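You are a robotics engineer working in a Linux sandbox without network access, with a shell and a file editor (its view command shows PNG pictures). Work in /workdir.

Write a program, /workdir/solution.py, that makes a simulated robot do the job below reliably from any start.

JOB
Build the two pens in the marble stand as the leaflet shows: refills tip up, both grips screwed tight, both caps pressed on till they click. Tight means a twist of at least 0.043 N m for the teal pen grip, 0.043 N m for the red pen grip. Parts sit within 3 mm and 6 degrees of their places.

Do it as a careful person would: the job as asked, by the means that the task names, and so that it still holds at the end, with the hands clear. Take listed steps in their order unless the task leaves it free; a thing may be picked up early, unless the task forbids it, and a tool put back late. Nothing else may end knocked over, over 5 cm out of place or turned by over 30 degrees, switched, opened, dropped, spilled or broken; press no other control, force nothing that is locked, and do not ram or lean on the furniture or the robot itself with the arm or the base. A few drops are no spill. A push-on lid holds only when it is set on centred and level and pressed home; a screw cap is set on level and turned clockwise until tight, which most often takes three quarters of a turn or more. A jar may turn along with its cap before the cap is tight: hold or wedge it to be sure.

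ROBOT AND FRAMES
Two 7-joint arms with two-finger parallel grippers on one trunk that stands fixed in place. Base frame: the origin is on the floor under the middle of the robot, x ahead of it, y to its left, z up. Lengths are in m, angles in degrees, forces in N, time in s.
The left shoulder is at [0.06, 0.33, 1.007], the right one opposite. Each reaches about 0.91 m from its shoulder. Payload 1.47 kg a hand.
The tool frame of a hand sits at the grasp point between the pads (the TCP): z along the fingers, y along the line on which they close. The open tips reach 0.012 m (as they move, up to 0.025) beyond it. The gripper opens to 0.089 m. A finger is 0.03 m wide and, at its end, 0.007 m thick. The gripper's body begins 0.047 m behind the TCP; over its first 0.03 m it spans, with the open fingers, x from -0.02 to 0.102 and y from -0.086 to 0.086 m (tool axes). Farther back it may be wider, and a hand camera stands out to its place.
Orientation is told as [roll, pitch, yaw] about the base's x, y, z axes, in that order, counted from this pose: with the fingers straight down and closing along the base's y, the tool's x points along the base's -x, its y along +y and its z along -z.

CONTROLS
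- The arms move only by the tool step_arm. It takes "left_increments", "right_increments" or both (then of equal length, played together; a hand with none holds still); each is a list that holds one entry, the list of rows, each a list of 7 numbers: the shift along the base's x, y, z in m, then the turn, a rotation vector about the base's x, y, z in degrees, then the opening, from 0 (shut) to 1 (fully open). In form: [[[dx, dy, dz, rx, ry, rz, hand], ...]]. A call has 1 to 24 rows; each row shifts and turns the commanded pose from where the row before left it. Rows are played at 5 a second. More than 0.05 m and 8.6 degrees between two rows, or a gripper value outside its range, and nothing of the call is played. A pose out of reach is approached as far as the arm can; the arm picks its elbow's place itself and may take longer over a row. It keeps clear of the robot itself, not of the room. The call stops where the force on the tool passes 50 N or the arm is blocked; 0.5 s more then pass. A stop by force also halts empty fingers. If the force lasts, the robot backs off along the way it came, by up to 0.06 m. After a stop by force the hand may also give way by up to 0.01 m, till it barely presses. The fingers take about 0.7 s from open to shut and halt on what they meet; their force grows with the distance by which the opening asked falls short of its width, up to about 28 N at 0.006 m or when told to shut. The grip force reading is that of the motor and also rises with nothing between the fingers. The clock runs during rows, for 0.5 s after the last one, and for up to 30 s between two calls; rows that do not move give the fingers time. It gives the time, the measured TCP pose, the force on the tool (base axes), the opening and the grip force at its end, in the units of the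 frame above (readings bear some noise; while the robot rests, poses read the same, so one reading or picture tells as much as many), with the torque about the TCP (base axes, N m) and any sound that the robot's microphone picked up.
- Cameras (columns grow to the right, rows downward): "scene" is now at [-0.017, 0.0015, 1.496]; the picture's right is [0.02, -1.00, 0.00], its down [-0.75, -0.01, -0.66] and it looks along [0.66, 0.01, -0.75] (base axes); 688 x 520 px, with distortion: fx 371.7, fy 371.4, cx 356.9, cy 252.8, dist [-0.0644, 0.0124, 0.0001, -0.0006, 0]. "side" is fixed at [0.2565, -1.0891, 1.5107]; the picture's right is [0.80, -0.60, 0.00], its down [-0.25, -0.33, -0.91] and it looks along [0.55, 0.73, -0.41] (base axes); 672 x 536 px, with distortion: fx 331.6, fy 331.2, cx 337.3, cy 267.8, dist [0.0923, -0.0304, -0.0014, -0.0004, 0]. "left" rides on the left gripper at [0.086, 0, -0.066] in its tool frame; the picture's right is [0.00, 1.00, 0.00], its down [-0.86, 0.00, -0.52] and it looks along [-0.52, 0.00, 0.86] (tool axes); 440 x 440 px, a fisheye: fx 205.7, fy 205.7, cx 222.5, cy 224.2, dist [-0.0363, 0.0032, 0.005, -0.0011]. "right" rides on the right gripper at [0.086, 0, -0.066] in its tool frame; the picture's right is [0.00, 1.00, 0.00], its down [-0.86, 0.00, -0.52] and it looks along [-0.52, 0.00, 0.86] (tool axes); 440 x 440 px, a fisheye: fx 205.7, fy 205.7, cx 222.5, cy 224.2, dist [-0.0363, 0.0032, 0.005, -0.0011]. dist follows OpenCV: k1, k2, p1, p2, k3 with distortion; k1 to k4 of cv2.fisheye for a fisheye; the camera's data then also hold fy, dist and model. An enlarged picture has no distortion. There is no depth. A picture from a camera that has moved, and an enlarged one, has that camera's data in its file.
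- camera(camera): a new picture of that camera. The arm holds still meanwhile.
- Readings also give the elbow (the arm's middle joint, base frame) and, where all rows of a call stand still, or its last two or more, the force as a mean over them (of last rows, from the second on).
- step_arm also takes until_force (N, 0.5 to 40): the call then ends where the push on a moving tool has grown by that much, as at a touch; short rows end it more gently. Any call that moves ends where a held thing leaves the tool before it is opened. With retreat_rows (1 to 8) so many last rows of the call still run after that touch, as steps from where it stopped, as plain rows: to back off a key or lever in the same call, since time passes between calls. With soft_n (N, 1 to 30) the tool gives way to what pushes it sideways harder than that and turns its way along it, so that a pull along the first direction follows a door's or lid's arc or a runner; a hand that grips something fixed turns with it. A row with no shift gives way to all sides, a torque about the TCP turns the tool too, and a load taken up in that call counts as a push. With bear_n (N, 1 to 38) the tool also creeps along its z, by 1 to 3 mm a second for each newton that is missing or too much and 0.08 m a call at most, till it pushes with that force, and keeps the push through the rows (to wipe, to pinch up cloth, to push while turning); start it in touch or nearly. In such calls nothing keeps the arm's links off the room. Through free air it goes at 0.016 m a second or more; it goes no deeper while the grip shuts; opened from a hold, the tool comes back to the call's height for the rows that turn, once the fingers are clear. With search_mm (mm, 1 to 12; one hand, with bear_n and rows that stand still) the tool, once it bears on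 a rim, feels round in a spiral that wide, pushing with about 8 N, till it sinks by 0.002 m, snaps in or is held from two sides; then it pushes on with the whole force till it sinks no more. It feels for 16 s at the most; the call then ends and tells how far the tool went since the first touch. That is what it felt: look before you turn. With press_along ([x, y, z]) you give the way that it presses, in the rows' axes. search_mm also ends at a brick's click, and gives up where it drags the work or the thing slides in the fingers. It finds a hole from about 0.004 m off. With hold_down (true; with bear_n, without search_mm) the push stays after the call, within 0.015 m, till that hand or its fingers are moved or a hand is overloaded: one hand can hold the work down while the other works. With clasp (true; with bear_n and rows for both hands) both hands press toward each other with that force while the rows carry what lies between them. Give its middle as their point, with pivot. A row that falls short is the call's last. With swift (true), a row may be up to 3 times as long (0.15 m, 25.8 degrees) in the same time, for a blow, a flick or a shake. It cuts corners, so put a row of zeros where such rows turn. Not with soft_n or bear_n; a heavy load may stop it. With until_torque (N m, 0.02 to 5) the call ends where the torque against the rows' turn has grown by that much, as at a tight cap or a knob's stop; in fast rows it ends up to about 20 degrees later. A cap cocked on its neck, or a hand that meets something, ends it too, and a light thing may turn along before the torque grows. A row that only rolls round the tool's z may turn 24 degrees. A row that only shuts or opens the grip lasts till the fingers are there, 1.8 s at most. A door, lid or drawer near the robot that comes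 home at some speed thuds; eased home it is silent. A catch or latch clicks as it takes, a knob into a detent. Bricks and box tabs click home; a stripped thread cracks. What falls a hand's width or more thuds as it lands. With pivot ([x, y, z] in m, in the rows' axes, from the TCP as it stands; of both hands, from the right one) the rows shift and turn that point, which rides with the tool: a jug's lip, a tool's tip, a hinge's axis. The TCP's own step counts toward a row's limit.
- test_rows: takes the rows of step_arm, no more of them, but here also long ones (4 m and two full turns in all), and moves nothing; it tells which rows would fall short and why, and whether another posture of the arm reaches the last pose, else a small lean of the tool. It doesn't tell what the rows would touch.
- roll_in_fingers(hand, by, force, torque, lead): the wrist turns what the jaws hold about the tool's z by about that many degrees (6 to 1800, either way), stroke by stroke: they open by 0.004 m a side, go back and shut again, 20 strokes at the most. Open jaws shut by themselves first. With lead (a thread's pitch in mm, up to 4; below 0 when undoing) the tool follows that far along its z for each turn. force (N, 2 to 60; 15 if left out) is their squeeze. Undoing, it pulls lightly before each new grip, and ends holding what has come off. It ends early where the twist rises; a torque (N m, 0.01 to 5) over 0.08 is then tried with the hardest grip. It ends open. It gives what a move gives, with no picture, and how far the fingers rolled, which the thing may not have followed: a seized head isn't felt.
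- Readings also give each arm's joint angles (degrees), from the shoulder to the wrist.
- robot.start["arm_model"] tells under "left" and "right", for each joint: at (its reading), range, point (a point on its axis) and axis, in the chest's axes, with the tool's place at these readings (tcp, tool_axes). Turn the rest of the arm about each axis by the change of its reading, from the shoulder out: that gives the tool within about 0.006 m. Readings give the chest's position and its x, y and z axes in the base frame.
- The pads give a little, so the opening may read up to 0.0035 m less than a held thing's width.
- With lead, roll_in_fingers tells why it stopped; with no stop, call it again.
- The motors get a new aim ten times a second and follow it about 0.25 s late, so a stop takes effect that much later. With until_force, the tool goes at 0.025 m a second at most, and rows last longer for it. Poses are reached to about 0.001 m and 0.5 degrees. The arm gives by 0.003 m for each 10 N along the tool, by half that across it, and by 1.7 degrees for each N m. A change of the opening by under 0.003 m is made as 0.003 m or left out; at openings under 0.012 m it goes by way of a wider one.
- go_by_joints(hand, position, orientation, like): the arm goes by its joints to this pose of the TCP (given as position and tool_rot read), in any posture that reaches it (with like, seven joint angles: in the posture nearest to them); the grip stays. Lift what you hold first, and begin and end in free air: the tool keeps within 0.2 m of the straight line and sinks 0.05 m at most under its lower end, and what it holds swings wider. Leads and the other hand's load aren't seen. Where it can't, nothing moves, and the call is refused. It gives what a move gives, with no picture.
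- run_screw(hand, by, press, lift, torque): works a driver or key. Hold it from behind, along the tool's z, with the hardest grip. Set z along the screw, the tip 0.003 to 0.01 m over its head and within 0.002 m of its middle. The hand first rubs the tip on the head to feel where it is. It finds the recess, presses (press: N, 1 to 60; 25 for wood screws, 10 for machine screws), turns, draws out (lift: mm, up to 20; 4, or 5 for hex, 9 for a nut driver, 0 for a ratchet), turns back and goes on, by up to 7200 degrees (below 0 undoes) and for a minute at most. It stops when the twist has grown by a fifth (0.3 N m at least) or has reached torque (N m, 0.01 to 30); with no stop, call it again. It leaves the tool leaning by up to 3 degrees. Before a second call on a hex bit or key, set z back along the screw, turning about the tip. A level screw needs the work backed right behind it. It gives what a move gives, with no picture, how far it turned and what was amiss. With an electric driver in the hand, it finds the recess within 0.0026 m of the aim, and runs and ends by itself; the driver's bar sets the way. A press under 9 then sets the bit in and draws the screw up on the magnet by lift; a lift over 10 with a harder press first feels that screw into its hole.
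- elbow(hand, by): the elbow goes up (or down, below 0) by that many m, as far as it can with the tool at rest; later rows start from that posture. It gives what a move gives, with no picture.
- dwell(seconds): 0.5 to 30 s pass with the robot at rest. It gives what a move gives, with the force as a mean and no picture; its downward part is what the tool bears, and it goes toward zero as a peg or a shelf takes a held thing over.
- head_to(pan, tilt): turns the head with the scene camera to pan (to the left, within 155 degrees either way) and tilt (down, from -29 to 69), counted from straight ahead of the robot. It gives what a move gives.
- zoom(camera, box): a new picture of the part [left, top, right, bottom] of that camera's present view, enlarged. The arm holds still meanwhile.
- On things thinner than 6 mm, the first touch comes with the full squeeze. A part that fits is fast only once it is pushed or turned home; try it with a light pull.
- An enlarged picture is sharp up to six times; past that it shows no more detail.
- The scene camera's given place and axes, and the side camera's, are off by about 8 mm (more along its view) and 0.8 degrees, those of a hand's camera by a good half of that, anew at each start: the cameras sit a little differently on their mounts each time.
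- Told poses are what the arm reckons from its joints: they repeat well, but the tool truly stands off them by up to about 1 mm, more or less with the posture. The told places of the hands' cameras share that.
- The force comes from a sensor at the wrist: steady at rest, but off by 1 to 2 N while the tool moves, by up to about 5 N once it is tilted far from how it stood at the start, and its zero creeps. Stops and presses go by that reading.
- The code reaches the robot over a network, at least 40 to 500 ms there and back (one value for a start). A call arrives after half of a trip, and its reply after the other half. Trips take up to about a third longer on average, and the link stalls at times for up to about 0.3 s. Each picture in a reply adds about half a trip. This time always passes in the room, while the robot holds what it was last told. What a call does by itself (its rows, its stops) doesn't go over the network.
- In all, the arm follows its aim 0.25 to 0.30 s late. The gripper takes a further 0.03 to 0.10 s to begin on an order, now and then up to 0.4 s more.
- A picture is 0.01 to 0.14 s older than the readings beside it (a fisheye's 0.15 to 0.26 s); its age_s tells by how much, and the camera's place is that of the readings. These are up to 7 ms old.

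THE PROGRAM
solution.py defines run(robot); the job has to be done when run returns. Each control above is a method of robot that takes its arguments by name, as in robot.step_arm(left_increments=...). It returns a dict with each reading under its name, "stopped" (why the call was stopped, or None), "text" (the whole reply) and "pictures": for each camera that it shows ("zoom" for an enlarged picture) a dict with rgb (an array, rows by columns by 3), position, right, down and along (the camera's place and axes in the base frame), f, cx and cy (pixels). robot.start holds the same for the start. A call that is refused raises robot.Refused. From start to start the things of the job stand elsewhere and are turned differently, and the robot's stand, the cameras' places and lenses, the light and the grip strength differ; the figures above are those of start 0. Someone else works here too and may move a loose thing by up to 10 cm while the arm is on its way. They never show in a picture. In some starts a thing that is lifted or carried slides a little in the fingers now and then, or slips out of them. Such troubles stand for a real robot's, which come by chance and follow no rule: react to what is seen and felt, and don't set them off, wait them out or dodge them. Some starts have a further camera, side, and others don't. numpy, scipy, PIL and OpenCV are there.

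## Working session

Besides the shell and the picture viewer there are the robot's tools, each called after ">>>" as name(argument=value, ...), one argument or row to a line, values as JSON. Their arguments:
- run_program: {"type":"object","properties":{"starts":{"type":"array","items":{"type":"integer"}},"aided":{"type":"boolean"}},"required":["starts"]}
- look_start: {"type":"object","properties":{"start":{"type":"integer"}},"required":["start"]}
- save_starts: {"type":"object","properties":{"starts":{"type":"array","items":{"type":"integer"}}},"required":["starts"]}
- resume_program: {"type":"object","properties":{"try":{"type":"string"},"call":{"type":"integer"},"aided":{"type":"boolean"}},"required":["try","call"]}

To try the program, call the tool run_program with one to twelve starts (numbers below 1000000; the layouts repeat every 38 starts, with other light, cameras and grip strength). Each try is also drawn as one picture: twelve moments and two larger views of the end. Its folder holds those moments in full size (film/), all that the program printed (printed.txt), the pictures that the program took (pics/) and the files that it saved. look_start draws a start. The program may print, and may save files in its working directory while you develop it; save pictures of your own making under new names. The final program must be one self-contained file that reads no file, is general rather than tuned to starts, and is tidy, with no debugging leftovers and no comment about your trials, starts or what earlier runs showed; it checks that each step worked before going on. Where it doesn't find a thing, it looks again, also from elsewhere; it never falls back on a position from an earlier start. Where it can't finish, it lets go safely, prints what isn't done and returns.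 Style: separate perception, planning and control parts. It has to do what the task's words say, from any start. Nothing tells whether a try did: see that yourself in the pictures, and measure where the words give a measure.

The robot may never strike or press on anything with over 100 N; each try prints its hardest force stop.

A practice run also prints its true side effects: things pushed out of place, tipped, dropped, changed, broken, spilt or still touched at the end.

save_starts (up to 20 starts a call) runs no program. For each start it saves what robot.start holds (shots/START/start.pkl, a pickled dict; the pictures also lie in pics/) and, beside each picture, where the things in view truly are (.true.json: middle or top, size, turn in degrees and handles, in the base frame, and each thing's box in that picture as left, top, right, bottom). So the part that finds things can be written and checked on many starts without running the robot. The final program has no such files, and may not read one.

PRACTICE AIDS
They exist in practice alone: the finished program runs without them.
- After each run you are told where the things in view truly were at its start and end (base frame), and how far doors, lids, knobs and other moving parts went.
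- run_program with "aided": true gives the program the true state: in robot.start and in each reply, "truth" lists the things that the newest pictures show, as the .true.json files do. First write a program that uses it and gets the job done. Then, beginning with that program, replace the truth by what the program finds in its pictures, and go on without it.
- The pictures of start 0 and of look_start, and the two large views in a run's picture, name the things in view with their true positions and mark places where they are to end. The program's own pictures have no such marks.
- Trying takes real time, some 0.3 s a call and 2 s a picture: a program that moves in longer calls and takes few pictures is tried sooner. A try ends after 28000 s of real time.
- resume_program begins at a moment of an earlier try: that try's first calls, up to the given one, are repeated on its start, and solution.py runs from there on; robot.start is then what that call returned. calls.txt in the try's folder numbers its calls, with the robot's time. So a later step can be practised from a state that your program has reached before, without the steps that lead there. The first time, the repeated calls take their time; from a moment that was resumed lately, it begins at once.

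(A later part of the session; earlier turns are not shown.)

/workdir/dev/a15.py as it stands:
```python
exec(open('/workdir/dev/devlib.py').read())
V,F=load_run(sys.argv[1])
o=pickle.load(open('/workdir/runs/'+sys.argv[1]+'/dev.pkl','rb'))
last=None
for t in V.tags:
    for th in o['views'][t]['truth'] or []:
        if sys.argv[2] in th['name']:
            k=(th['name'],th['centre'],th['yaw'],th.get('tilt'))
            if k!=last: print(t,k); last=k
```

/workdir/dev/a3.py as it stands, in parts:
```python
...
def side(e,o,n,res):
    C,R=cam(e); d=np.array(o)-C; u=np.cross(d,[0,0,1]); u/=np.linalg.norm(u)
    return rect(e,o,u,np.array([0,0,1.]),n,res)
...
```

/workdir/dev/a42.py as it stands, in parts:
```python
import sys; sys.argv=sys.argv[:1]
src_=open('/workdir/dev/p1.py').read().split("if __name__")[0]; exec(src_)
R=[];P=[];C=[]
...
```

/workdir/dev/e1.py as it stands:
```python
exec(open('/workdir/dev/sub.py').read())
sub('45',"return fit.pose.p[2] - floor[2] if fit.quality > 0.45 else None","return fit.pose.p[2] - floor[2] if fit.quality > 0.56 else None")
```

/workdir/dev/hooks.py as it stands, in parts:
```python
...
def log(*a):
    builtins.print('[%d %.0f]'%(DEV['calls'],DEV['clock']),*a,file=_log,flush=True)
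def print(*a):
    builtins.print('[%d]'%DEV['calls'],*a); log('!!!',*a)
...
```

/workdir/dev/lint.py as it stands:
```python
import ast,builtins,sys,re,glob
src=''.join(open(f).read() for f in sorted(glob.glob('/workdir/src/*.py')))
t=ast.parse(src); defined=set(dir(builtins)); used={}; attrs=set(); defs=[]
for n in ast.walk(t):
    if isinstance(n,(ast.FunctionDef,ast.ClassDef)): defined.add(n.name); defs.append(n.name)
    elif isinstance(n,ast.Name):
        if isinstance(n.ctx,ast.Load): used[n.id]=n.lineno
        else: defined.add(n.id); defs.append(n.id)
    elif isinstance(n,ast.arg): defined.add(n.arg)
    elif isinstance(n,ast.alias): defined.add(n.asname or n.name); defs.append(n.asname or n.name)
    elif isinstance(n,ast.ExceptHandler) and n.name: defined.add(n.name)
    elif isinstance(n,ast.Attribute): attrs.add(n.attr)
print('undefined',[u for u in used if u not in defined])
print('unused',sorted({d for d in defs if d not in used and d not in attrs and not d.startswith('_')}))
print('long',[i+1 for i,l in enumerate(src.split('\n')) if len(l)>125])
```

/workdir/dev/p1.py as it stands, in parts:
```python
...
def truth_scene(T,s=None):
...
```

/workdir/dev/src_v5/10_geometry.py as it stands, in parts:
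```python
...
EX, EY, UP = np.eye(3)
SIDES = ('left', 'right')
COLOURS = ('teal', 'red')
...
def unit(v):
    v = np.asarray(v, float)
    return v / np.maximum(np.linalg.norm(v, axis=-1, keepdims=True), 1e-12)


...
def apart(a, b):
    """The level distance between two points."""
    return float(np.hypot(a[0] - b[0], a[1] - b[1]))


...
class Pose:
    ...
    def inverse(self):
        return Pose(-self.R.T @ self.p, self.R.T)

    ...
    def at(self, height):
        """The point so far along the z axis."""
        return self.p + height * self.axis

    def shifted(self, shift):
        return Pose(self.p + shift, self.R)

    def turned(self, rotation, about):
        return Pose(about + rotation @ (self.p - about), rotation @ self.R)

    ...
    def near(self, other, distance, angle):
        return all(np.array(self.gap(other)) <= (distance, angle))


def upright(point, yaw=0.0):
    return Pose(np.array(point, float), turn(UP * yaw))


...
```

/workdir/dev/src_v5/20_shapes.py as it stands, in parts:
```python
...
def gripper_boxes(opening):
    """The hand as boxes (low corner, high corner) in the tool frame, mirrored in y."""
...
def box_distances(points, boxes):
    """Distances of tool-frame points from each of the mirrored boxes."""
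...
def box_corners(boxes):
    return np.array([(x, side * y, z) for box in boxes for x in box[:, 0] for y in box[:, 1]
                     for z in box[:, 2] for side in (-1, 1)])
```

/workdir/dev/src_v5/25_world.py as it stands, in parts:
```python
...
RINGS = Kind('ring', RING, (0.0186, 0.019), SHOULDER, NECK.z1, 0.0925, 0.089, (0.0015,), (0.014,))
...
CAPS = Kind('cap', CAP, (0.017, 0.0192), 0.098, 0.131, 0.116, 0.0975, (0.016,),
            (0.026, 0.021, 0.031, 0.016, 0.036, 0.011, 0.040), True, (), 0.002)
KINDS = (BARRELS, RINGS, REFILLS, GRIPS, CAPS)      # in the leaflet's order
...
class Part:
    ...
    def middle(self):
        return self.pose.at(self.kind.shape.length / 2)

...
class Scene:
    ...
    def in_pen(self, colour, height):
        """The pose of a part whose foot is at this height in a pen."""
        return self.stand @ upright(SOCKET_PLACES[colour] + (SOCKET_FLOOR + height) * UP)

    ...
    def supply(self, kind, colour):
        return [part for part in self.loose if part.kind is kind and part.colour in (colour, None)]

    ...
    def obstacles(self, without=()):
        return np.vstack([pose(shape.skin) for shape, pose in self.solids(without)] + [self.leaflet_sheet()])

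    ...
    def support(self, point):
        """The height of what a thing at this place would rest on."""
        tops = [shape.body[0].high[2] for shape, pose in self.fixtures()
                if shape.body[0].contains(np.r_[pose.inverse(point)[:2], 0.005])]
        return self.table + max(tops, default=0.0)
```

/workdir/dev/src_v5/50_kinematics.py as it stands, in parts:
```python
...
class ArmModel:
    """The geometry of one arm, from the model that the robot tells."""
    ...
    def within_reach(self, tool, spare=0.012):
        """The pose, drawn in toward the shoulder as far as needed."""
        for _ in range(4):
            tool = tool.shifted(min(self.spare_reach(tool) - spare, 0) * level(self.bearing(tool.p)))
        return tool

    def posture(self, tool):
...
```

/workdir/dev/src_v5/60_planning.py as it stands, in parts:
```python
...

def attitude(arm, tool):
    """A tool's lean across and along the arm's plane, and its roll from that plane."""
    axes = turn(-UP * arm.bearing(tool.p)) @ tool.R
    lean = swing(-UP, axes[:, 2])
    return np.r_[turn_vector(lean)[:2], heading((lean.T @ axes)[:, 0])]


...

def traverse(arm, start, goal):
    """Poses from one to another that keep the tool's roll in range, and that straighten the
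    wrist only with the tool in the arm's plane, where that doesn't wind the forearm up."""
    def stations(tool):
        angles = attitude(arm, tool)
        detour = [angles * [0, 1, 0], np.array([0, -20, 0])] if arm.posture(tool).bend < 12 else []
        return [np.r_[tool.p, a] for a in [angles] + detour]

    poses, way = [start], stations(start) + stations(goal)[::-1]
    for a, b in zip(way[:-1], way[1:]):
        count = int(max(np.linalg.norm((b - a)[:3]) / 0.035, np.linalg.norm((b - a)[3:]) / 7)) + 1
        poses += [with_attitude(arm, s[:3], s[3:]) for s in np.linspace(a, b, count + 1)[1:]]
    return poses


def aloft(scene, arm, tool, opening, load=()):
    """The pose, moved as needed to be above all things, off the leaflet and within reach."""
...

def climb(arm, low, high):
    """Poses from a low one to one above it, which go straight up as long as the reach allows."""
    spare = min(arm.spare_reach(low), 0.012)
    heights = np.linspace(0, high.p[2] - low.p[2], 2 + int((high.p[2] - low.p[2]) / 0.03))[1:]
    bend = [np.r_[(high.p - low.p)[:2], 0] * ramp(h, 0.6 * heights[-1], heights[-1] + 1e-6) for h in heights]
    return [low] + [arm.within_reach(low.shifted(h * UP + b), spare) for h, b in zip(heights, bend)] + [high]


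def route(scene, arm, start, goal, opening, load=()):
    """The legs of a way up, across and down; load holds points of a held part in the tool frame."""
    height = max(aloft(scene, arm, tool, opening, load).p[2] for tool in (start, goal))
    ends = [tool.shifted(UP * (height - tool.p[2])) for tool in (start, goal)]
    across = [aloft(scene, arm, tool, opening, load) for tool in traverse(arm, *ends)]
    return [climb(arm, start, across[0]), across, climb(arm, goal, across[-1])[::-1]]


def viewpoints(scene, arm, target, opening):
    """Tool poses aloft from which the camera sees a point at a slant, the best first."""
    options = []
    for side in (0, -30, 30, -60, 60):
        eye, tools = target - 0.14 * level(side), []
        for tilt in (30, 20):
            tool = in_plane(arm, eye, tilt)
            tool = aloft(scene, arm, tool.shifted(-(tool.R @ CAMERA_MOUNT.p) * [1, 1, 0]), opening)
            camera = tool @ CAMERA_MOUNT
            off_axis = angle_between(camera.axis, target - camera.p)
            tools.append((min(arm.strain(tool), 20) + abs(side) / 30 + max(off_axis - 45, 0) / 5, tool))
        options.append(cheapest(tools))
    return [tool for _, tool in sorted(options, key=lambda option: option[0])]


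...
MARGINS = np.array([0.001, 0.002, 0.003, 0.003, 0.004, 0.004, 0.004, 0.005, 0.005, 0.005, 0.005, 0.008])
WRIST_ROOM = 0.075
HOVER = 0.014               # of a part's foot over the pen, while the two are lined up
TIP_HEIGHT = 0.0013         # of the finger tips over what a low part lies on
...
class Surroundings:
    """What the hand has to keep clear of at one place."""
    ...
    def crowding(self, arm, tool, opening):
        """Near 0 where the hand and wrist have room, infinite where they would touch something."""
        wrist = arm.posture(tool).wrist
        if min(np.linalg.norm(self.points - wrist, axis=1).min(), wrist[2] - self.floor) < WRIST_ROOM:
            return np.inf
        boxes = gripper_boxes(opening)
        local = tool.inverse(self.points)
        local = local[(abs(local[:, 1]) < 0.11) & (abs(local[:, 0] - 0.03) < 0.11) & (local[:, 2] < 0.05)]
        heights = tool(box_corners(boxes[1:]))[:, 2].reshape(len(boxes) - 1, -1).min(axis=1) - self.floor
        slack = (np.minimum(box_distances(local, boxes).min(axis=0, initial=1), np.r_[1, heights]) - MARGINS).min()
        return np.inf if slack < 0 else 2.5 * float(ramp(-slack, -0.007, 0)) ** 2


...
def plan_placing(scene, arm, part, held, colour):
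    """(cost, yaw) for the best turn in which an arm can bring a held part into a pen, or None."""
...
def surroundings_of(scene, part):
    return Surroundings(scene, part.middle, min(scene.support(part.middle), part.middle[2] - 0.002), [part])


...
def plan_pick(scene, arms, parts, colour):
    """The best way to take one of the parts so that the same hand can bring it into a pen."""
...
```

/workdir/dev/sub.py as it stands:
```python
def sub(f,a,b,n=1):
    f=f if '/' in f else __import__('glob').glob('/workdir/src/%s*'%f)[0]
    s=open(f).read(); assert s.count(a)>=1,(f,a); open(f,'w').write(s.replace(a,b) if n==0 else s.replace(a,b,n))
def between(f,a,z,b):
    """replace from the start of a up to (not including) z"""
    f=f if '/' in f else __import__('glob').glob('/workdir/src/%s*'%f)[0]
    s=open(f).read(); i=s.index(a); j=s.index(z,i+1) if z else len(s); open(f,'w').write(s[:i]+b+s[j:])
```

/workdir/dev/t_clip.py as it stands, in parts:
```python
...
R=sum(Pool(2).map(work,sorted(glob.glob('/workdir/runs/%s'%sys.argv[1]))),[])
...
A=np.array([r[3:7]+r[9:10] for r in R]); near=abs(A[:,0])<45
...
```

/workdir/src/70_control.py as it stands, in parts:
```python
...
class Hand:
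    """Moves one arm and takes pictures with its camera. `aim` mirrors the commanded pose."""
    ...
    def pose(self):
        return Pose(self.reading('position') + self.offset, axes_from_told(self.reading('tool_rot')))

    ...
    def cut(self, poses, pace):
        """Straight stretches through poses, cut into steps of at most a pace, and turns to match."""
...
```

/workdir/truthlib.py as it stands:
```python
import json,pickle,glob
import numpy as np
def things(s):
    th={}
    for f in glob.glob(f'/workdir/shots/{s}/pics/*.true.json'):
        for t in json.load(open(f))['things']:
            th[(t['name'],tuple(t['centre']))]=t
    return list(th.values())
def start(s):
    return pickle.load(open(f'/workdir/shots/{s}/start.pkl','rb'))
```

```bash
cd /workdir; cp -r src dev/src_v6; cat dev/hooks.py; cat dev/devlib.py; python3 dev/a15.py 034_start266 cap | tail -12
```

```text
# ---- development hooks (never part of the final file) ----
import pickle, time, traceback, builtins
DEV={'n':0,'truth':{},'calls':0,'clock':0,'fits':[]}
_log=open('log.txt','w')
def log(*a):
    builtins.print('[%d %.0f]'%(DEV['calls'],DEV['clock']),*a,file=_log,flush=True)
def print(*a):
    builtins.print('[%d]'%DEV['calls'],*a); log('!!!',*a)
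def mm(v): return (np.asarray(v)*1000).round(1).tolist()
def _shape_name(shape):
    return next((k for k,v in globals().items() if v is shape and k.isupper()),'shape')
_fit_shape=fit_shape
def fit_shape(views,shape,guess,freedoms,solids=(),colour=None):
    fit=_fit_shape(views,shape,guess,freedoms,solids,colour)
    DEV['n']+=1
    tags=[getattr(v,'tag','o') for v in views]
    log('  fit%d'%DEV['n'],_shape_name(shape),'q%.2f'%fit.quality,mm(fit.pose.p),'d',mm(fit.pose.p-guess.p),'ax',np.degrees(fit.pose.axis).round(1).tolist(),'yaw %.1f'%fit.pose.yaw,tags)
    P=lambda p:(p.p,p.R)
    DEV['fits'].append(dict(n=DEV['n'],tags=tags,shape=_shape_name(shape),guess=P(guess),pose=P(fit.pose),q=fit.quality,colour=colour,
        free=[(f.direction,f.span,f.sigma,f.pivot) for f in freedoms],solids=[(_shape_name(s),P(p)) for s,p in solids]))
    return fit
_look=Hand.look
def _look2(self,points,margin=0.012):
    v=_look(self,points,margin); v.tag=DEV['calls']
    DEV.setdefault('views',{})[v.tag]=dict(f=v.f,c=v.centre,cp=v.camera.p,cR=v.camera.R,tp=v.tool.p,tR=v.tool.R,op=v.opening,side=self.side,truth=DEV['truth'])
    return v
Hand.look=_look2
_call=Link.call
def _call2(self,control,**a):
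    DEV['calls']+=1
    try: r=_call(self,control,**a)
    except Trouble as e: log('   refused',str(e)[:200]); raise
    DEV['clock']=r.get('clock',DEV['clock'])
    if r.get('truth'): DEV['truth']=r['truth']
    extra={k:v for k,v in r.items() if k not in('text','pictures','truth','clock','taken') and not k.startswith(('left','right','chest','head','stopped in')) and v}
    if 'stopped' in extra: extra['stopped']=extra['stopped'][:110]
    if control!='zoom':
        s='left' if ('left_increments' in a or a.get('hand')=='left') else 'right'
        log('   .',s[0],control if control!='step_arm' else len(a[s+'_increments'][0]),{k:v for k,v in a.items() if 'incr' not in k and k not in('like','position','orientation','hand')} or '',mm(r[s+'_position']),'F',r[s+'_contact_force'],'T',r[s+'_torque'],'op',r[s+'_opening'],'q',[round(q) for q in r[s+'_joint angles']],extra or '')
    return r
Link.call=_call2
def _traced(owner,name,after=None):
    f=getattr(owner,name) if owner else globals()[name]
    def g(*a,**k):
        if owner: log('>>',name,*[x if isinstance(x,str) else getattr(x,'name',None) or getattr(x,'side','') for x in a[1:]])
        r=f(*a,**k)
        if after: log('<<',name,after(r,*a))
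        return r
    if owner: setattr(owner,name,g)
    else: globals()[name]=g
def _true(word): return [(t['name'],mm(t['centre']),t.get('yaw'),t.get('tilt')) for t in DEV['truth'] if word in t['name'] and 'rack' not in t['name']]
def _parts(scene): return '\n'+'\n'.join('      %s %s %s ax %s'%(p.colour,p.kind.name,mm(p.middle),p.pose.axis.round(2)) for p in scene.loose)+'\n      '+str([(n,mm(p.p),round(p.yaw,1)) for n in('stand','leaflet','rack','board') for p in[getattr(scene,n)] if p])
for _n in ('fit','screw','press','insert','recover','reach_for','turn_clip','put_aside'): _traced(Job,_n)
for _n in ('approach','take','put_down'): _traced(Workshop,_n)
_traced(Workshop,'feel_height',lambda r,s,h,p:(r and round(r*1000,2),mm(p)))
_traced(None,'still_possible',lambda r,*a:r)
_traced(Workshop,'calibrate',lambda r,s,h:(mm(h.correction.p),turn_vector(h.correction.R).round(2).tolist(),mm(r.p),round(r.yaw,2)))
_traced(None,'calibrate_camera',lambda r,*a:(mm(r[1]),round(r[2],2),list(map(len,a[0]))))
_traced(None,'survey',lambda r,scene,*a:_parts(scene))
_traced(None,'plan_pick',lambda r,*a:r and (r.side,'tilt',round(angle_between(r.held.axis,-UP)),'held',mm(r.held.p),'gap',r.gap,'az',round(heading(r.tool.R[:,0]))))
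_traced(None,'plan_sweep',lambda r,*a:(r.side,r.tilt,round(r.low),round(r.high)))
_traced(None,'refind',lambda r,v,s,part,span:(r and mm(r.at(part.kind.shape.length/2)),sorted(_true(part.kind.name),key=lambda t:np.linalg.norm(np.array(t[1])/1000-part.middle))[:1]))
_traced(None,'find_in_hand',lambda r,v,kind,g,s:(r and mm(r.at(kind.shape.length/2)),'guess',mm(g.at(kind.shape.length/2)),sorted(_true(kind.name),key=lambda t:np.linalg.norm(np.array(t[1])/1000-g.p))[:1]))
_traced(None,'find_on_pen',lambda r,v,s,c,kind:(r and round((r-kind.seat)*1000,2),[t for t in _true(kind.name)+(_true('barrel') if kind is GRIPS else []) if apart(np.array(t[1])/1000,s.in_pen(c,0).p)<.02]))
_traced(None,'plan_touch',lambda r,*a:(r[0],round(angle_between(r[1].axis,-UP))))
_traced(None,'plan_shift',lambda r,*a:r[0] and (r[0].side,r[0].width,mm(r[1].p)))
_traced(None,'find_clip',lambda r,v,cap,c:(round(r,1),_true(c+' pen cap')))
_run=run
def run(robot):
    try: _run(robot)
    except Exception:
        log(traceback.format_exc()); builtins.print(traceback.format_exc()[-900:])
    pickle.dump(dict(views=DEV.get('views'),fits=DEV['fits'],states=DEV.get('states')),open('dev.pkl','wb'))
    builtins.print('clock',DEV['clock'],'calls',DEV['calls'])
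_steps_left=Job.steps_left
def _state(job):
    P=lambda p:p and (p.p.tolist(),p.R.tolist()); PP=lambda q:(KINDS.index(q.kind),q.colour,P(q.pose)); s=job.scene
    return dict(calls=DEV['calls'],fix={n:P(getattr(s,n)) for n in('stand','leaflet','rack','board')},loose=[PP(q) for q in s.loose],pens={c:[PP(q) for q in s.pens[c]] for c in COLOURS},
      hands={k:(P(h.aim),h.asked,P(h.correction),h.offset.tolist(),{a:(v if a!='rgb' else None) for a,v in h.lens.items() if a in('f','cx','cy','dist','rgb')}) for k,h in job.shop.hands.items()},done=[str(x) for x in job.done],start=DEV['start'])
def _steps_left2(self):
    if not self.shop.load and self.scene.stand and DEV.get('saved')!=DEV['calls']:
        DEV['saved']=DEV['calls']; DEV.setdefault('states',{})[DEV['calls']]=_state(self)
    return _steps_left(self)
Job.steps_left=_steps_left2
RESUME=None
_init=Job.__init__
def _init2(self,robot):
    J=lambda x:{k:J(v) for k,v in x.items()} if isinstance(x,dict) else np.asarray(x).tolist()
    if not RESUME:
        DEV['start']={k:J(robot.start[k]) for k in('arm_model','chest position','chest axes')}
        return _init(self,robot)
    R=RESUME; DEV['calls']=R['calls']; DEV['start']=R['start']; P=lambda p:p and Pose(np.array(p[0]),np.array(p[1])); PP=lambda q:Part(KINDS[q[0]],q[1],P(q[2]))
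    robot.start.update(R['start']); robot.start['pictures']={k:dict(h[4],rgb=np.zeros((440,440,3))) for k,h in R['hands'].items()}
    _init(self,robot); s=self.scene
    for n,p in R['fix'].items(): setattr(s,n,P(p))
    s.loose=[PP(q) for q in R['loose']]; s.pens={c:[PP(q) for q in R['pens'][c]] for c in COLOURS}
    for k,h in self.shop.hands.items():
        e=R['hands'][k]; h.aim,h.asked,h.correction,h.offset=P(e[0]),e[1],P(e[2]),np.array(e[3])
    self.done={x for x in self.steps if str(x) in R['done']}
    self.prepare=lambda:None
    first=[R.get('skip_survey',True)]; rec=self.recover
    def recover(*a):
        if first[0]: first[0]=False
        else: rec(*a)
    self.recover=recover
Job.__init__=_init2
import glob,pickle,sys
src=''.join(open(f).read() for f in sorted(glob.glob('/workdir/src/*.py')))
exec(compile(src,'all_src','exec'),globals())
def overlay(view,fit,shape,solids=(),scale=1,gamma=0.7,text=None):
    im=(255*(view.rgb/255)**gamma).astype('u1')
    im=cv2.resize(im,None,fx=scale,fy=scale)
    pts,n=visible_edges(view,shape,fit.pose,solids)
    if len(pts):
        px,found=match_edges(view,pts,n,2.0)
        for u,f in zip((view.project(pts)+.5)*scale-.5,found): cv2.circle(im,(int(round(u[0])),int(round(u[1]))),0 if scale==1 else 1,(0,255,0) if f else (255,0,255),-1)
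    cv2.putText(im,text or '%.2f'%fit.quality,(5,15),0,0.5,(255,255,0))
    return im
def sheet(ims,cols=3,out='/workdir/pics/m.png'):
    h=max(i.shape[0] for i in ims); w=max(i.shape[1] for i in ims)
    W=np.zeros((h*(-(-len(ims)//cols)),w*cols,3),'u1')
    for k,i in enumerate(ims): W[k//cols*h:k//cols*h+i.shape[0],k%cols*w:k%cols*w+i.shape[1]]=i
    cv2.imwrite(out,W[...,::-1])
def xview(e,corr=None):
    pic=e['pic']; h=e['h']
    tool=Pose(np.array(e['read'][h+'_position']),axes_from_told(e['read'][h+'_tool_rot']))
    U,_,V=np.linalg.svd(np.array([pic['right'],pic['down'],pic['along']]).T)
    cam=Pose(np.array(pic['position']),U@V).toward(tool@CAMERA_MOUNT,0.5)
    return View(pic,cam if corr is None else cam@corr,tool,e['read'][h+'_opening'])
def load_survey(d):
    o=pickle.load(open(d+'/survey.pkl','rb')); V={'left':[],'right':[]}
    for e in o['views']:
        V[e['side']].append(View(e['rgb'],e['f'],e['c'],Pose(e['cp'],e['cR']),Pose(e['tp'],e['tR']),e['op']))
    return V,list(o['truth'].values())
import os,re
from PIL import Image
def run_views(d):
    d=d if d.startswith('/') else '/workdir/runs/'+d
    ps=sorted(glob.glob(d+'/pics/*_zoom.png'),key=lambda f:int(os.path.basename(f).split('_')[0])); vs=sorted(glob.glob(d+'/view*.npz'),key=lambda f:int(re.findall(r'\d+',os.path.basename(f))[0]))
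    ps=ps[len(ps)-len(vs):]; out={}
    for p,f in zip(ps,vs):
        e=np.load(f); v=View(np.array(Image.open(p).convert('RGB')),float(e['f']),e['c'],Pose(e['cp'],e['cR']),Pose(e['tp'],e['tR']),float(e['op']))
        v.tag=int(re.findall(r'\d+',os.path.basename(f))[0]); v.pic=int(os.path.basename(p).split('_')[0]); v.side=str(e['side']); out[v.tag]=v
    return out
def load_run(d):
    d=d if d.startswith('/') else '/workdir/runs/'+d
    o=pickle.load(open(d+'/dev.pkl','rb')); V={}
    pics=sorted(glob.glob(d+'/pics/*_zoom.png'),key=lambda f:int(os.path.basename(f).split('_')[0]))
    tags=sorted(o['views']); pics=pics[len(pics)-len(tags):]
    class Lazy(dict):
        def __missing__(s,k):
            e=o['views'][k]; p=pics[tags.index(k)]
            v=View(np.array(Image.open(p).convert('RGB')),e['f'],e['c'],Pose(e['cp'],e['cR']),Pose(e['tp'],e['tR']),e['op'])
            v.tag=k; v.side=e['side']; v.truth=e['truth']; v.file=p; s[k]=v; return v
    L=Lazy(); L.tags=tags
    return L,o['fits']
def fit_of(f): return Fit(Pose(*f['pose']),f['q'],[])
def solids_of(f): return [(globals()[n],Pose(*p)) for n,p in f['solids']]
def frees_of(f): return [Freedom(*x) for x in f['free']]
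def survey_calls(run):
    """[(call number of the last tile, stand pose)] of each survey"""
    V,F=load_run(run); out=[]; L=open('/workdir/runs/%s/log.txt'%run).read(); byn={f['n']:f for f in F}
    for m in re.finditer(r"\[(\d+) \d+\]   fit(\d+) STAND .*\['o'\]",L):
        f=byn[int(m.group(2))]
        if len(f['free'])==2 and (not out or out[-1][0]!=int(m.group(1))): out.append((int(m.group(1)),Pose(*f['guess'])))
    return V,F,out
def overheads(V,n,stand):
    low,high=stand.p[:2]+(-0.26,-0.31),stand.p[:2]+(0.24,0.36)
    return [overhead_view([V[n-3+2*k],V[n-2+2*k]],low,high,stand.p[2]) for k in (0,1)]
def load_state(run,call):
    o=pickle.load(open('/workdir/runs/%s/dev.pkl'%run,'rb')); R=o['states'][max(k for k in o['states'] if k<=call)]
    P=lambda p:p and Pose(np.array(p[0]),np.array(p[1])); PP=lambda q:Part(KINDS[q[0]],q[1],P(q[2])); s=Scene()
    for n,p in R['fix'].items(): setattr(s,n,P(p))
    s.loose=[PP(q) for q in R['loose']]; s.pens={c:[PP(q) for q in R['pens'][c]] for c in COLOURS}
    return s,[ArmModel(R['start'],k) for k in SIDES]
754 ('teal pen cap', [0.567, 0.029, 0.764], 61.0, 180)
754 ('red pen cap', [0.548, -0.078, 0.748], -82.0, 90)
755 ('teal pen cap', [0.567, 0.029, 0.764], 61.0, 180)
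755 ('red pen cap', [0.548, -0.078, 0.748], -82.0, 90)
756 ('teal pen cap', [0.567, 0.029, 0.764], 61.0, 180)
756 ('red pen cap', [0.548, -0.078, 0.748], -82.0, 90)
760 ('teal pen cap', [0.567, 0.029, 0.764], 61.0, 180)
760 ('red pen cap', [0.548, -0.078, 0.748], -82.0, 90)
763 ('teal pen cap', [0.567, 0.029, 0.764], 61.0, 180)
763 ('red pen cap', [0.548, -0.078, 0.748], -82.0, 90)
765 ('teal pen cap', [0.567, 0.029, 0.764], 61.0, 180)
765 ('red pen cap', [0.548, -0.078, 0.748], -82.0, 90)
```

```bash
cd /workdir; cat dev/show.py dev/p1.py dev/sub.py; python3 dev/show.py 034_start266 397 398
```

```text
exec(open('/workdir/dev/devlib.py').read())
V,F=load_run(sys.argv[1]); ims=[]
for t in sys.argv[2:]:
    v=V[int(t)]; im=(255*(v.rgb/255)**.8).astype('u1').copy(); cv2.putText(im,t,(5,15),0,0.5,(255,255,0)); ims.append(im)
sheet(ims,min(len(ims),3))
exec(open('/workdir/dev/devlib.py').read())
sys.path.insert(0,'/workdir')
from truthlib import *
import time
STANDS={0:(.67,.035),1:(.67,.035),4:(.77,-.065),6:(.77,-.015),13:(.67,.035),23:(.72,-.015),29:(.77,-.015)}
def truth_scene(T,s=None):
    sc=Scene(); g=lambda n:[t for t in T if n in t['name']]
    S=g('marble'); sc.stand=upright([*(S[0]['centre'][:2] if S else STANDS[s]),.74])
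    for t in g('barrel rack'): sc.rack=upright([*t['centre'][:2],.74],t['yaw']+90)
    for t in g('peg board'): sc.board=upright([*t['centre'][:2],.74],t['yaw']+90)
    L=[t for t in g('leaflet') if abs(t['centre'][1]-sc.stand.p[1])<.15]
    for t in L: sc.leaflet=upright([*t['centre'][:2],.74],wrap(t['yaw']+90,180))@upright([-.0965,0,0])
    if not L: sc.leaflet=sc.stand@upright([.08,.02,0])
    if sc.rack:
        for k,cols in((BARRELS,('red','teal')),(REFILLS,(None,None)),(GRIPS,('teal','red'))):
            for c,y in zip(cols,RACK_COLUMNS): sc.loose.append(Part(k,c,sc.rack@upright([k.slot[0],y,k.slot[1]])))
    for t in g('brass ring'): sc.loose.append(Part(RINGS,None,upright(np.array(t['centre'])-UP*.004)))
    for t in g('pen cap'):
        c=np.array(t['centre'],float); tl=np.radians(t['tilt']); ax=level(t['yaw']-90)*np.sin(tl)+UP*np.cos(tl)
        if t['tilt']==90: c[2]=.7485 if c[2]<.755 else .7605
        sc.loose.append(Part(CAPS,t['name'].split()[0],lying(c-ax*.024,ax)))
    return sc
if __name__=='__main__':
  for s in map(int,sys.argv[1:]) if sys.argv[1:] else range(38):
    sc=truth_scene(things(s),s); st=start(s); arms=[ArmModel(st,x) for x in SIDES]; A=dict(zip(SIDES,arms))
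    o='%2d'%s; t0=time.time()
    for k in KINDS:
        o+=' |'
        for c in COLOURS:
            sup=sc.supply(k,c)
            if not sup: o+=' ---'; sc.pens[c].append(Part(k,c,sc.in_pen(c,k.seat))); continue
            pk=plan_pick(sc,arms,sup,c)
            if pk:
                tilt=angle_between(pk.held.axis,-UP); o+=' %s%d'%(pk.side[0],round(tilt))
                cost=A[pk.side].strain(pk.tool)+plan_placing(sc,A[pk.side],pk.part,pk.held,c)[0]
                if cost>3: o+='(%.0f)'%cost
            else:
                sh=plan_shift(sc,arms,sup,c); o+=' NONE' if not sh[0] else ' shift(%s w%d gap%.1f to %s)'%(sh[0].side[0],sh[0].width*1000,sh[0].gap*1000,(sh[1].p[:2]*1000).round())
            part=pk.part if pk else sup[0]
            sc.loose.remove(part); part.pose=sc.in_pen(c,k.seat); sc.pens[c].append(part)
            if k in(GRIPS,CAPS):
                try: w=plan_sweep(sc,arms,part,c); o+='[%s%d:%d]'%(w.side[0],w.tilt,w.high-w.low)
                except Trouble: o+='[NONE]'
    print(o,'%.0fs'%(time.time()-t0),flush=True)
def sub(f,a,b,n=1):
    f=f if '/' in f else __import__('glob').glob('/workdir/src/%s*'%f)[0]
    s=open(f).read(); assert s.count(a)>=1,(f,a); open(f,'w').write(s.replace(a,b) if n==0 else s.replace(a,b,n))
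def between(f,a,z,b):
    """replace from the start of a up to (not including) z"""
    f=f if '/' in f else __import__('glob').glob('/workdir/src/%s*'%f)[0]
    s=open(f).read(); i=s.index(a); j=s.index(z,i+1) if z else len(s); open(f,'w').write(s[:i]+b+s[j:])
```

View /workdir/pics/m.png

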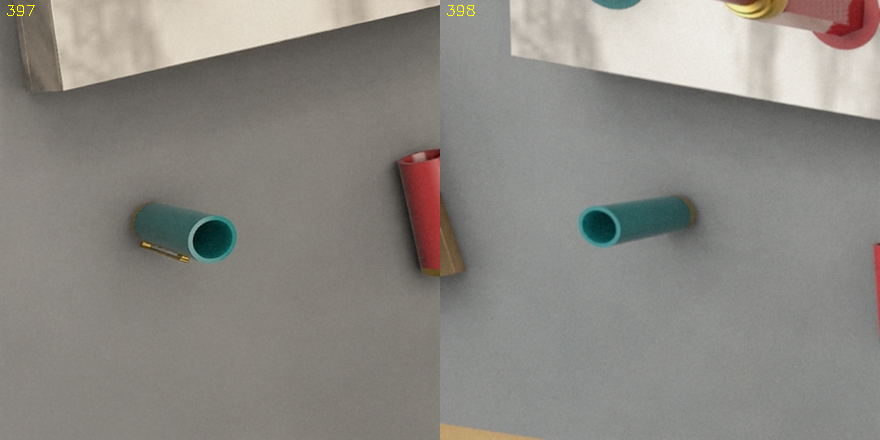

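```bash
cd /workdir; cat dev/a41.py; python3 dev/a41.py 034 | cut -c1-200
```

```text
import re,sys,glob,pickle,numpy as np
for d in sorted(glob.glob('runs/%s_*'%sys.argv[1])):
    try: L=open(d+'/log.txt').read().split('\n'); D=pickle.load(open(d+'/dev.pkl','rb'))
    except Exception as e: continue
    V=D['views']; cur=''
    for i,l in enumerate(L):
        m=re.search(r'>> fit (\w+) (\w+)',l)
        if m: cur=(m.group(1),m.group(2))
        if 'INJECTED' in l or ('!!!' in l and 'left the tool' in l):
            n=int(l[1:].split()[0]); kind,col=cur
            if kind!='cap': continue
            pos=re.search(r'\[([-\d.]+), ([-\d.]+), ([-\d.]+)\]',l if 'INJ' in l else L[i-1]); pos=np.array([float(x) for x in pos.groups()])
            T=[t for k in sorted(V) if n<k<n+16 for t in V[k]['truth']]
            st=[t for t in T if 'stand' in t['name']]; c=[t for t in T if t['name']==col+' pen cap']
            s=np.array(st[0]['centre'])*1000
            e=np.array(c[-1]['centre'])*1000 if c else None
            print(d[5:],'inj' if 'INJ' in l else 'REAL',col,'stand',s[:2].round(),'at',(pos-s)[:2].round(),round(pos[2]),'->',e is not None and ((e-s)[:2].round(),round(e[2])), e is not None and round(np.hypot(*(e-pos)[:2])))
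034_start263 REAL teal stand [720. -15.] at [  20. -170.] 910 -> (array([  90., -200.]), 748) 76
034_start263 inj teal stand [720. -15.] at [-123.  -29.] 946 -> (array([-165., -138.]), 748) 117
034_start263 inj red stand [720. -15.] at [ 21. -53.] 909 -> (array([ 15., -53.]), 804) 6
034_start266 inj teal stand [670. -15.] at [-98.  46.] 846 -> (array([-103.,   44.]), 764) 6
034_start267 inj teal stand [720.  35.] at [15. 39.] 921 -> (array([ 50., -73.]), 750) 117
034_start270 inj teal stand [770. -65.] at [-203.  -24.] 891 -> (array([-358.,   74.]), 8) 183
034_start272 inj teal stand [770. -15.] at [-138. -165.] 931 -> (array([-829., -325.]), 8) 709
034_start273 inj teal stand [670. -15.] at [-0. 45.] 923 -> (array([51., 93.]), 749) 70
034_start276 inj teal stand [670. -65.] at [ 0. 45.] 923 -> (array([50., 65.]), 764) 53
034_start279 inj teal stand [670.  35.] at [ 3. 44.] 923 -> (array([16., 42.]), 887) 13
034_start283 inj teal stand [ 668. -116.] at [-39.   4.] 925 -> (array([-31.,  26.]), 788) 23
034_start283 inj red stand [ 668. -116.] at [ 18. -55.] 923 -> (array([ 16., -54.]), 804) 3
034_start289 inj teal stand [720. -15.] at [-21.  50.] 926 -> (array([-33.,  -9.]), 790) 60
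034_start289 inj red stand [720. -15.] at [-143.   -8.] 934 -> (array([-588., -114.]), 54) 457
034_start295 inj teal stand [720. -65.] at [ 3. 48.] 938 -> (array([ 5., 49.]), 882) 3
034_start297 inj teal stand [720. -65.] at [-128.   10.] 930 -> (array([-159.,   28.]), 748) 36
034_start297 inj red stand [720. -65.] at [ -6. -51.] 931 -> (array([ 40., -72.]), 788) 51
```

```bash
cd /workdir; cat > dev/a50.py <<'E'
import re,sys,glob
for pre in sys.argv[1:]:
  for d in sorted(glob.glob('runs/%s_*'%pre)):
    try: L=open(d+'/log.txt').read().split('\n')
    except Exception as e: continue
    cur='';t0=None
    for i,l in enumerate(L):
        m=re.search(r'>> fit (\w+) (\w+)',l)
        if m: cur=(m.group(1),m.group(2))
        if '>> take' in l: t0=i
        if '!!!' in l and ('left the tool' in l or 'slipped' in l or 'not seen in the fingers' in l):
            mv=[x for x in L[t0:i] if '    . ' in x]
            print(d[5:],cur,l[:110]); 
            for x in mv[-2:]: print('      ',re.sub(r' F .* op',' op',x)[:120])
E
python3 dev/a50.py 025 026 027 028 029 03 | cut -c1-170; ls runs | sed 's/_.*//' | uniq -c | tail -12 | tr '\n' ' '
```

```text
026_start107 ('cap', 'red') [440 954] !!! Trouble with getting the red pen's cap put in place: the right hand did not arrive: stopped in r
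       [439 952]    . r 2  [582.6, -220.7, 775.4] op 0.0192 q [-18, 34, 31, 108, -16, 47, 60] 
       [440 954]    . r 7  [582.9, -220.9, 801.3] op 0.0 q [-19, 32, 32, 108, -14, 50, 58] {'stopped': 'stopped in row 7 (right
026_start113 ('cap', 'teal') [362 708] !!! Trouble with getting the teal pen's cap put in place: the right hand did not arrive: stopped in 
       [361 703]    . l 19  [359.9, 459.7, 1121.4] op 0.0307 q [-10, -39, -9, 128, -7, 79, 7] 
       [362 708]    . r 23  [599.7, -120.4, 893.6] op 0.0 q [17, 38, 20, 79, -35, 84, -46] {'stopped': 'stopped in row 19 (righ
027_start153 ('cap', 'teal') [410 805] !!! Trouble with getting the teal pen's cap put in place: the left hand did not arrive: stopped in r
       [409 800]    . l 7  [548.2, -44.7, 794.8] op 0.0188 q [19, 40, 26, 95, -38, 49, -90] 
       [410 805]    . l 24  [605.9, -4.7, 956.6] op 0.0 q [15, 28, 24, 86, -22, 60, -64] {'stopped': 'stopped in row 20 (left h
027_start164 ('refill', 'red') [206 431] !!! Trouble with getting the red pen's refill put in place: the right hand did not arrive: stopped i
       [205 428]    . r 2  [497.4, 187.6, 889.1] op 0.0059 q [50, 30, 0, 96, 3, 31, -6] 
       [206 431]    . r 15  [602.9, -21.2, 1018.1] op 0.0 q [37, 13, -8, 101, 3, 44, -2] {'stopped': 'stopped in row 15 (right 
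027_start169 ('cap', 'red') [462 848] !!! Trouble with getting the red pen's cap put in place: the left hand did not arrive: stopped in ro
       [461 845]    . l 7  [482.0, -44.7, 793.3] op 0.0188 q [35, 34, 12, 99, -22, 54, -53] 
       [462 848]    . l 24  [483.4, -45.4, 955.0] op 0.0 q [34, 24, 15, 88, -17, 75, -58] {'stopped': 'stopped in row 9 (left h
028_start209 ('ring', 'teal') [197 354] !!! Trouble with getting the teal pen's ring put in place: the left hand did not arrive: stopped in 
       [196 353]    . l 7  [607.8, -75.3, 793.6] op 0.0192 q [28, 44, 10, 88, -12, 35, 8] 
       [197 354]    . l 16  [607.9, -74.5, 909.4] op 0.0 q [27, 35, 12, 83, -9, 49, 6] {'stopped': 'stopped in row 5 (left hand
028_start218 ('refill', 'red') [334 564] !!! Trouble with getting the red pen's refill put in place: the left hand did not arrive: stopped in
       [333 562]    . l 7  [587.0, 20.2, 793.3] op 0.0055 q [20, 42, 16, 86, -19, 57, -45] 
       [334 564]    . l 24  [587.0, 20.7, 890.1] op 0.0 q [19, 35, 18, 82, -16, 69, -48] {'stopped': 'stopped in row 4 (left ha
      4 023       1 024       1 025      12 026      12 027      12 028       1 029       1 030       1 031       1 032      12 033      12 034 
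```

```bash
cd /workdir; cat > dev/a51.py <<'E'
import re,sys,glob,pickle,numpy as np
# things that jumped without my doing: first jump of each thing before it was taken
for pre in sys.argv[1:]:
  for d in sorted(glob.glob('runs/%s_*'%pre)):
    try: D=pickle.load(open(d+'/dev.pkl','rb')); L=open(d+'/log.txt').read()
    except Exception as e: continue
    V=D['views']; last={}; out=[]
    for k in sorted(V):
        names=[t['name'] for t in V[k]['truth']]
        for t in V[k]['truth']:
            n=t['name']
            if names.count(n)>1 or 'leaflet' in n: continue
            c=np.array(t['centre'])
            if n in last and np.linalg.norm((c-last[n])[:2])>0.012 and abs(c[2]-last[n][2])<0.002 and c[2]<0.80 and not ('ring' in n or 'refill' in n) and ('barrel' not in n or 'rack' in n): out.append((k,n,int(1000*np.linalg.norm((c-last[n])[:2]))))
            last[n]=c
    tr=[m.group(1)+':'+m.group(2) for m in re.finditer(r"\[(\d+) \d+\] !!! .*the (\w+) is not where it was",L)]
    if out or tr: print(d[5:],out[:4],tr[:4])
E
python3 dev/a51.py 026 027 028 033 034 | cut -c1-220
```

```text
026_start107 [(369, 'teal pen cap', 178)] ['111:ring']
026_start111 [(369, 'teal pen cap', 196)] []
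026_start122 [] ['374:grip']
027_start153 [(417, 'teal pen cap', 209), (460, 'teal pen cap', 135)] []
027_start164 [(37, 'teal pen cap', 91)] []
027_start165 [] ['150:ring']
027_start166 [] ['124:ring']
027_start169 [(468, 'red pen cap', 137), (509, 'red pen cap', 74)] []
027_start184 [] ['362:cap']
028_start193 [] ['287:refill']
028_start195 [] ['165:ring']
028_start208 [] ['486:grip']
028_start212 [] ['404:refill']
028_start214 [] ['292:refill', '348:refill', '407:refill', '469:refill']
028_start215 [] ['433:ring']
028_start216 [] ['284:refill']
033_start219 [(469, 'teal pen cap', 150), (565, 'red pen cap', 268)] []
033_start223 [(474, 'red pen cap', 181)] []
033_start224 [(499, 'red pen cap', 521)] []
033_start225 [(422, 'teal pen cap', 196)] []
033_start227 [(481, 'teal pen cap', 242), (576, 'red pen cap', 271)] ['147:ring']
033_start229 [] ['123:ring']
033_start234 [(563, 'red pen cap', 102)] ['576:pen', '614:pen', '652:pen', '688:pen']
033_start244 [(468, 'red pen cap', 249), (503, 'red pen cap', 228)] []
033_start259 [(383, 'teal pen cap', 178)] []
033_start260 [] ['361:cap', '502:cap', '526:cap', '548:cap']
034_start263 [(422, 'teal pen cap', 73), (467, 'teal pen cap', 269), (485, 'teal pen cap', 81)] []
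034_start267 [] ['129:ring']
034_start273 [(397, 'teal pen cap', 288)] []
034_start283 [] ['599:cap', '646:pen', '697:pen', '745:pen']
034_start289 [(569, 'red pen cap', 248)] []
034_start295 [(405, 'teal pen cap', 149), (407, 'teal pen cap', 58), (452, 'teal pen cap', 75)] ['407:cap']
034_start297 [(397, 'teal pen cap', 180), (416, 'teal pen cap', 31)] []
```

```bash
cd /workdir; cat > /tmp/e.py <<'E'
exec(open('/workdir/dev/sub.py').read())
between('60','def traverse(','    poses, way = [start]','''def traverse(arm, start, goal):
    """Poses from one to another that keep the tool's roll in range, and that straighten the
    wrist only with the tool in the arm's plane, where that doesn't wind the forearm up."""
    bent_back = all(arm.posture(tool).bend < -12 for tool in (start, goal))

    def stations(tool):
        angles, direct = attitude(arm, tool), bent_back or arm.posture(tool).bend > 12
        detour = [] if direct else [angles * [0, 1, 0], np.array([0, -20, 0])]
        return [np.r_[tool.p, a] for a in [angles] + detour]

''')
between('60','def climb(','def climb(arm, low, high):'[:0]+'    """Poses from a low one','''def skimming(scene, arm, tool, opening, load):
    """The pose, raised no more than the wrist, the hand and its load need to pass the things."""
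    high, points = aloft(scene, arm, tool, opening, load), scene.obstacles()
    boxes = np.vstack([gripper_boxes(opening), [(part.min(axis=0), part.max(axis=0)) for part in load]])
    for lift in np.arange(0, high.p[2] - tool.p[2], 0.008):
        low = arm.within_reach(tool.shifted(lift * UP))
        if min(box_distances(low.inverse(points), boxes).min(), low(box_corners(boxes))[:, 2].min() - scene.table,
               wrist_slack(arm, low, points, scene.table)) > 0.022:
            return low
    return high


def wrist_slack(arm, tool, points, floor):
    """How much more room than it needs the wrist has from points and from a floor."""
    wrist = arm.posture(tool).wrist
    return min(np.linalg.norm(points - wrist, axis=1).min(), wrist[2] - floor) - WRIST_ROOM


def climb(arm, low, high):
''')
between('60','def route(','def viewpoints(','''def high_way(scene, arm, start, goal, opening):
    """Poses above everything, from over one pose to over another."""
    height = max(aloft(scene, arm, tool, opening).p[2] for tool in (start, goal))
    ends = [tool.raised_to(height) for tool in (start, goal)]
    return [aloft(scene, arm, tool, opening) for tool in traverse(arm, *ends)]


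def low_way(scene, arm, start, goal, opening, load):
    """The same for a hand with a load, which should not have far to fall: it stays low as long as
    it can, and does its turning in front of the stand."""
    turning = goal.shifted(-max(scene.stand.inverse(goal.p)[0] + 0.09, 0) * scene.stand.R[:, 0])
    turning = start if start.near(goal, 0.05, 20) else turning.shifted(UP * (start.p[2] - goal.p[2]))
    poses = [start]
    for tool in traverse(arm, start, turning) + traverse(arm, turning, goal)[1:]:
        poses.append(skimming(scene, arm, tool.raised_to(poses[-1].p[2]), opening, load))
    return [arm.within_reach(tool.raised_to(ahead.p[2])) for tool, ahead in zip(poses[1:], poses[2:] + poses[-1:])]


def route(scene, arm, start, goal, opening, load=()):
    """The legs of a way up, across and down; load holds points of a held part in the tool frame."""
    across = low_way(scene, arm, start, goal, opening, load) if load else high_way(scene, arm, start, goal, opening)
    return [climb(arm, start, across[0]), across, climb(arm, goal, across[-1])[::-1]]


''')
sub('60','''WRIST_ROOM = 0.075
''','')
sub('60','''def attitude(arm, tool):''','''WRIST_ROOM = 0.075          # that the wrist needs round its middle


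def attitude(arm, tool):''')
sub('60','''        wrist = arm.posture(tool).wrist
        if min(np.linalg.norm(self.points - wrist, axis=1).min(), wrist[2] - self.floor) < WRIST_ROOM:
            return np.inf
        boxes = gripper_boxes(opening)
''','''        if wrist_slack(arm, tool, self.points, self.floor) < 0:
            return np.inf
        boxes = gripper_boxes(opening)
        boxes[:2, 0, 1] = 0     # the pads sweep the space between them
''')
sub('60','''    return Surroundings(scene, part.middle, min(scene.support(part.middle), part.middle[2] - 0.002), [part])
''','''    """What there is round a loose part, but for the pen on which it may be perched."""
    pen = [other for other in itertools.chain(*scene.pens.values()) if apart(other.pose.p, part.pose.p) < 0.004]
    return Surroundings(scene, part.middle, min(scene.support(part.middle), part.middle[2] - 0.002), [part, *pen])
''')
sub('10','''    def turned(self, rotation, about):''','''    def raised_to(self, height):
        """The pose, moved up to a height if it is lower."""
        return self.shifted(UP * max(height - self.p[2], 0))

    def turned(self, rotation, about):''')
E
python3 /tmp/e.py; sed -n 25,125p src/60_planning.py | head -5; dev/build.sh final; python3 dev/lint.py
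cat > dev/p3.py <<'E'
exec(open('/workdir/dev/p1.py').read().split("if __name__")[0])
for s in map(int,sys.argv[1:]):
    sc=truth_scene(things(s),s); st=start(s); arms=[ArmModel(st,x) for x in SIDES]; A=dict(zip(SIDES,arms))
    o='%2d'%s; t0=time.time(); worst=1
    for k in KINDS:
        o+=' |'
        for c in COLOURS:
            sup=sc.supply(k,c)
            if not sup: o+=' ---'; sc.pens[c].append(Part(k,c,sc.in_pen(c,k.seat))); continue
            pk=plan_pick(sc,arms,sup,c); part=pk.part if pk else sup[0]; sc.loose.remove(part)
            if pk:
                arm=A[pk.side]; yaw=plan_placing(sc,arm,part,pk.held,c)[1]
                goal=sc.in_pen(c,k.entry+HOVER)@upright(np.zeros(3),yaw)@pk.held.inverse
                goal=goal.shifted((0.022 if k is CAPS else -0.022)*unit(np.cross(UP,goal.R[:,1])))
                load=[pk.held(k.shape.skin)]; t1=time.time()
                legs=route(sc,arm,pk.tool.shifted(.025*UP),goal,0,load); t1=time.time()-t1
                class H: aim=legs[0][0]
                way=Hand.cut(H,legs[0][1:]+legs[1][1:]+legs[2][1:],0.012); na=len(Hand.cut(H,legs[0][1:]+legs[1][1:],0.012)); n0=len(Hand.cut(H,legs[0][1:],0.012))
                pts=sc.obstacles(); hs=np.array([(w@pk.held).at(k.shape.length/2)[2]-sc.table for w in way])
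                from scipy.spatial import cKDTree
                T=cKDTree(pts)
                cl=min(min(box_distances(w.inverse(pts),gripper_boxes(pk.width)).min(),T.query(w(load[0]))[0].min()) for w in way[n0:na])
                P=[arm.posture(w) for w in way]; tw=max(p.twist for p in P if abs(p.bend)>3)
                o+=' %s n%d h%d/%d c%d s%d t%d r%d'%(pk.side[0],len(way),np.median(hs)*1e3,hs.max()*1e3,cl*1e3,min(p.stretch for p in P)*100,tw,max(p.roll for p in P)) if k in (CAPS,RINGS) else ' c%d t%d'%(cl*1e3,tw)
            else: o+=' NONE'
            part.pose=sc.in_pen(c,k.seat); sc.pens[c].append(part)
    print(o,flush=True)
E
python3 dev/p3.py 0 1 4 6 9 12 16 23 31 33
```

```text
def traverse(arm, start, goal):
    """Poses from one to another that keep the tool's roll in range, and that straighten the
    wrist only with the tool in the arm's plane, where that doesn't wind the forearm up."""
    bent_back = all(arm.posture(tool).bend < -12 for tool in (start, goal))
undefined []
unused ['run']
long []
 0 | c25 t11 c30 t10 | l n37 h53/130 c23 s44 t3 r10 r n23 h75/130 c23 s46 t9 r27 | c21 t7 c27 t5 | c27 t2 c26 t6 | r n62 h62/191 c26 s42 t15 r52 l n78 h57/191 c28 s38 t24 r119
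 1 | c29 t9 c26 t9 | r n22 h80/130 c23 s46 t5 r15 l n26 h70/130 c23 s52 t3 r31 | c25 t2 c27 t2 | c27 t2 c26 t5 | l n91 h54/191 c28 s34 t15 r103 r n68 h129/191 c19 s36 t8 r97
 4 | c30 t31 c30 t43 | l n39 h52/130 c23 s51 t25 r42 r n34 h39/130 c23 s42 t17 r48 | c21 t1 c25 t6 | c27 t1 c26 t4 | r n64 h68/191 c27 s45 t14 r60 l n75 h99/192 c22 s51 t31 r81
 6 | c38 t15 c31 t24 | --- --- | c24 t3 c24 t33 | c27 t5 c26 t6 | r n64 h75/191 c28 s47 t8 r34 r n55 h94/191 c27 s43 t11 r32
 9 | c39 t17 c34 t27 | l n19 h99/131 c24 s52 t3 r7 r n32 h69/130 c23 s46 t3 r9 | c27 t1 c25 t2 | c27 t5 c26 t14 | r n61 h91/197 c28 s38 t8 r5 r n73 h68/188 c25 s36 t19 r87
12 | c26 t11 c26 t10 | r n33 h49/130 c23 s38 t24 r75 r n44 h68/130 c23 s46 t6 r89 | c28 t2 c27 t3 | c21 t2 c26 t1 | l n80 h65/191 c27 s30 t19 r102 r n62 h85/199 c24 s33 t16 r28
16 | c26 t10 c26 t10 | l n34 h39/130 c23 s44 t3 r10 r n48 h65/133 c26 s44 t22 r119 | c25 t6 c27 t2 | c25 t14 c26 t7 | l n56 h94/191 c25 s34 t10 r14 l n74 h57/191 c28 s38 t24 r96
23 | c27 t9 c35 t15 | l n27 h60/130 c23 s50 t0 r2 l n31 h48/131 c24 s51 t22 r45 | c27 t8 c27 t2 | c24 t3 c26 t15 | l n62 h70/191 c28 s41 t14 r47 r n81 h81/188 c19 s39 t9 r91
31 | c36 t17 c26 t13 | l n31 h48/131 c24 s50 t13 r27 --- | c27 t3 c25 t5 | c27 t7 c26 t3 | NONE r n53 h85/202 c26 s37 t3 r30
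33 | c29 t14 c28 t16 | l n20 h89/130 c23 s47 t1 r4 l n44 h53/131 c24 s49 t26 r75 | c25 t3 c27 t2 | c26 t11 c26 t2 | r n72 h57/191 c26 s46 t15 r94 r n72 h65/191 c26 s41 t17 r93
```

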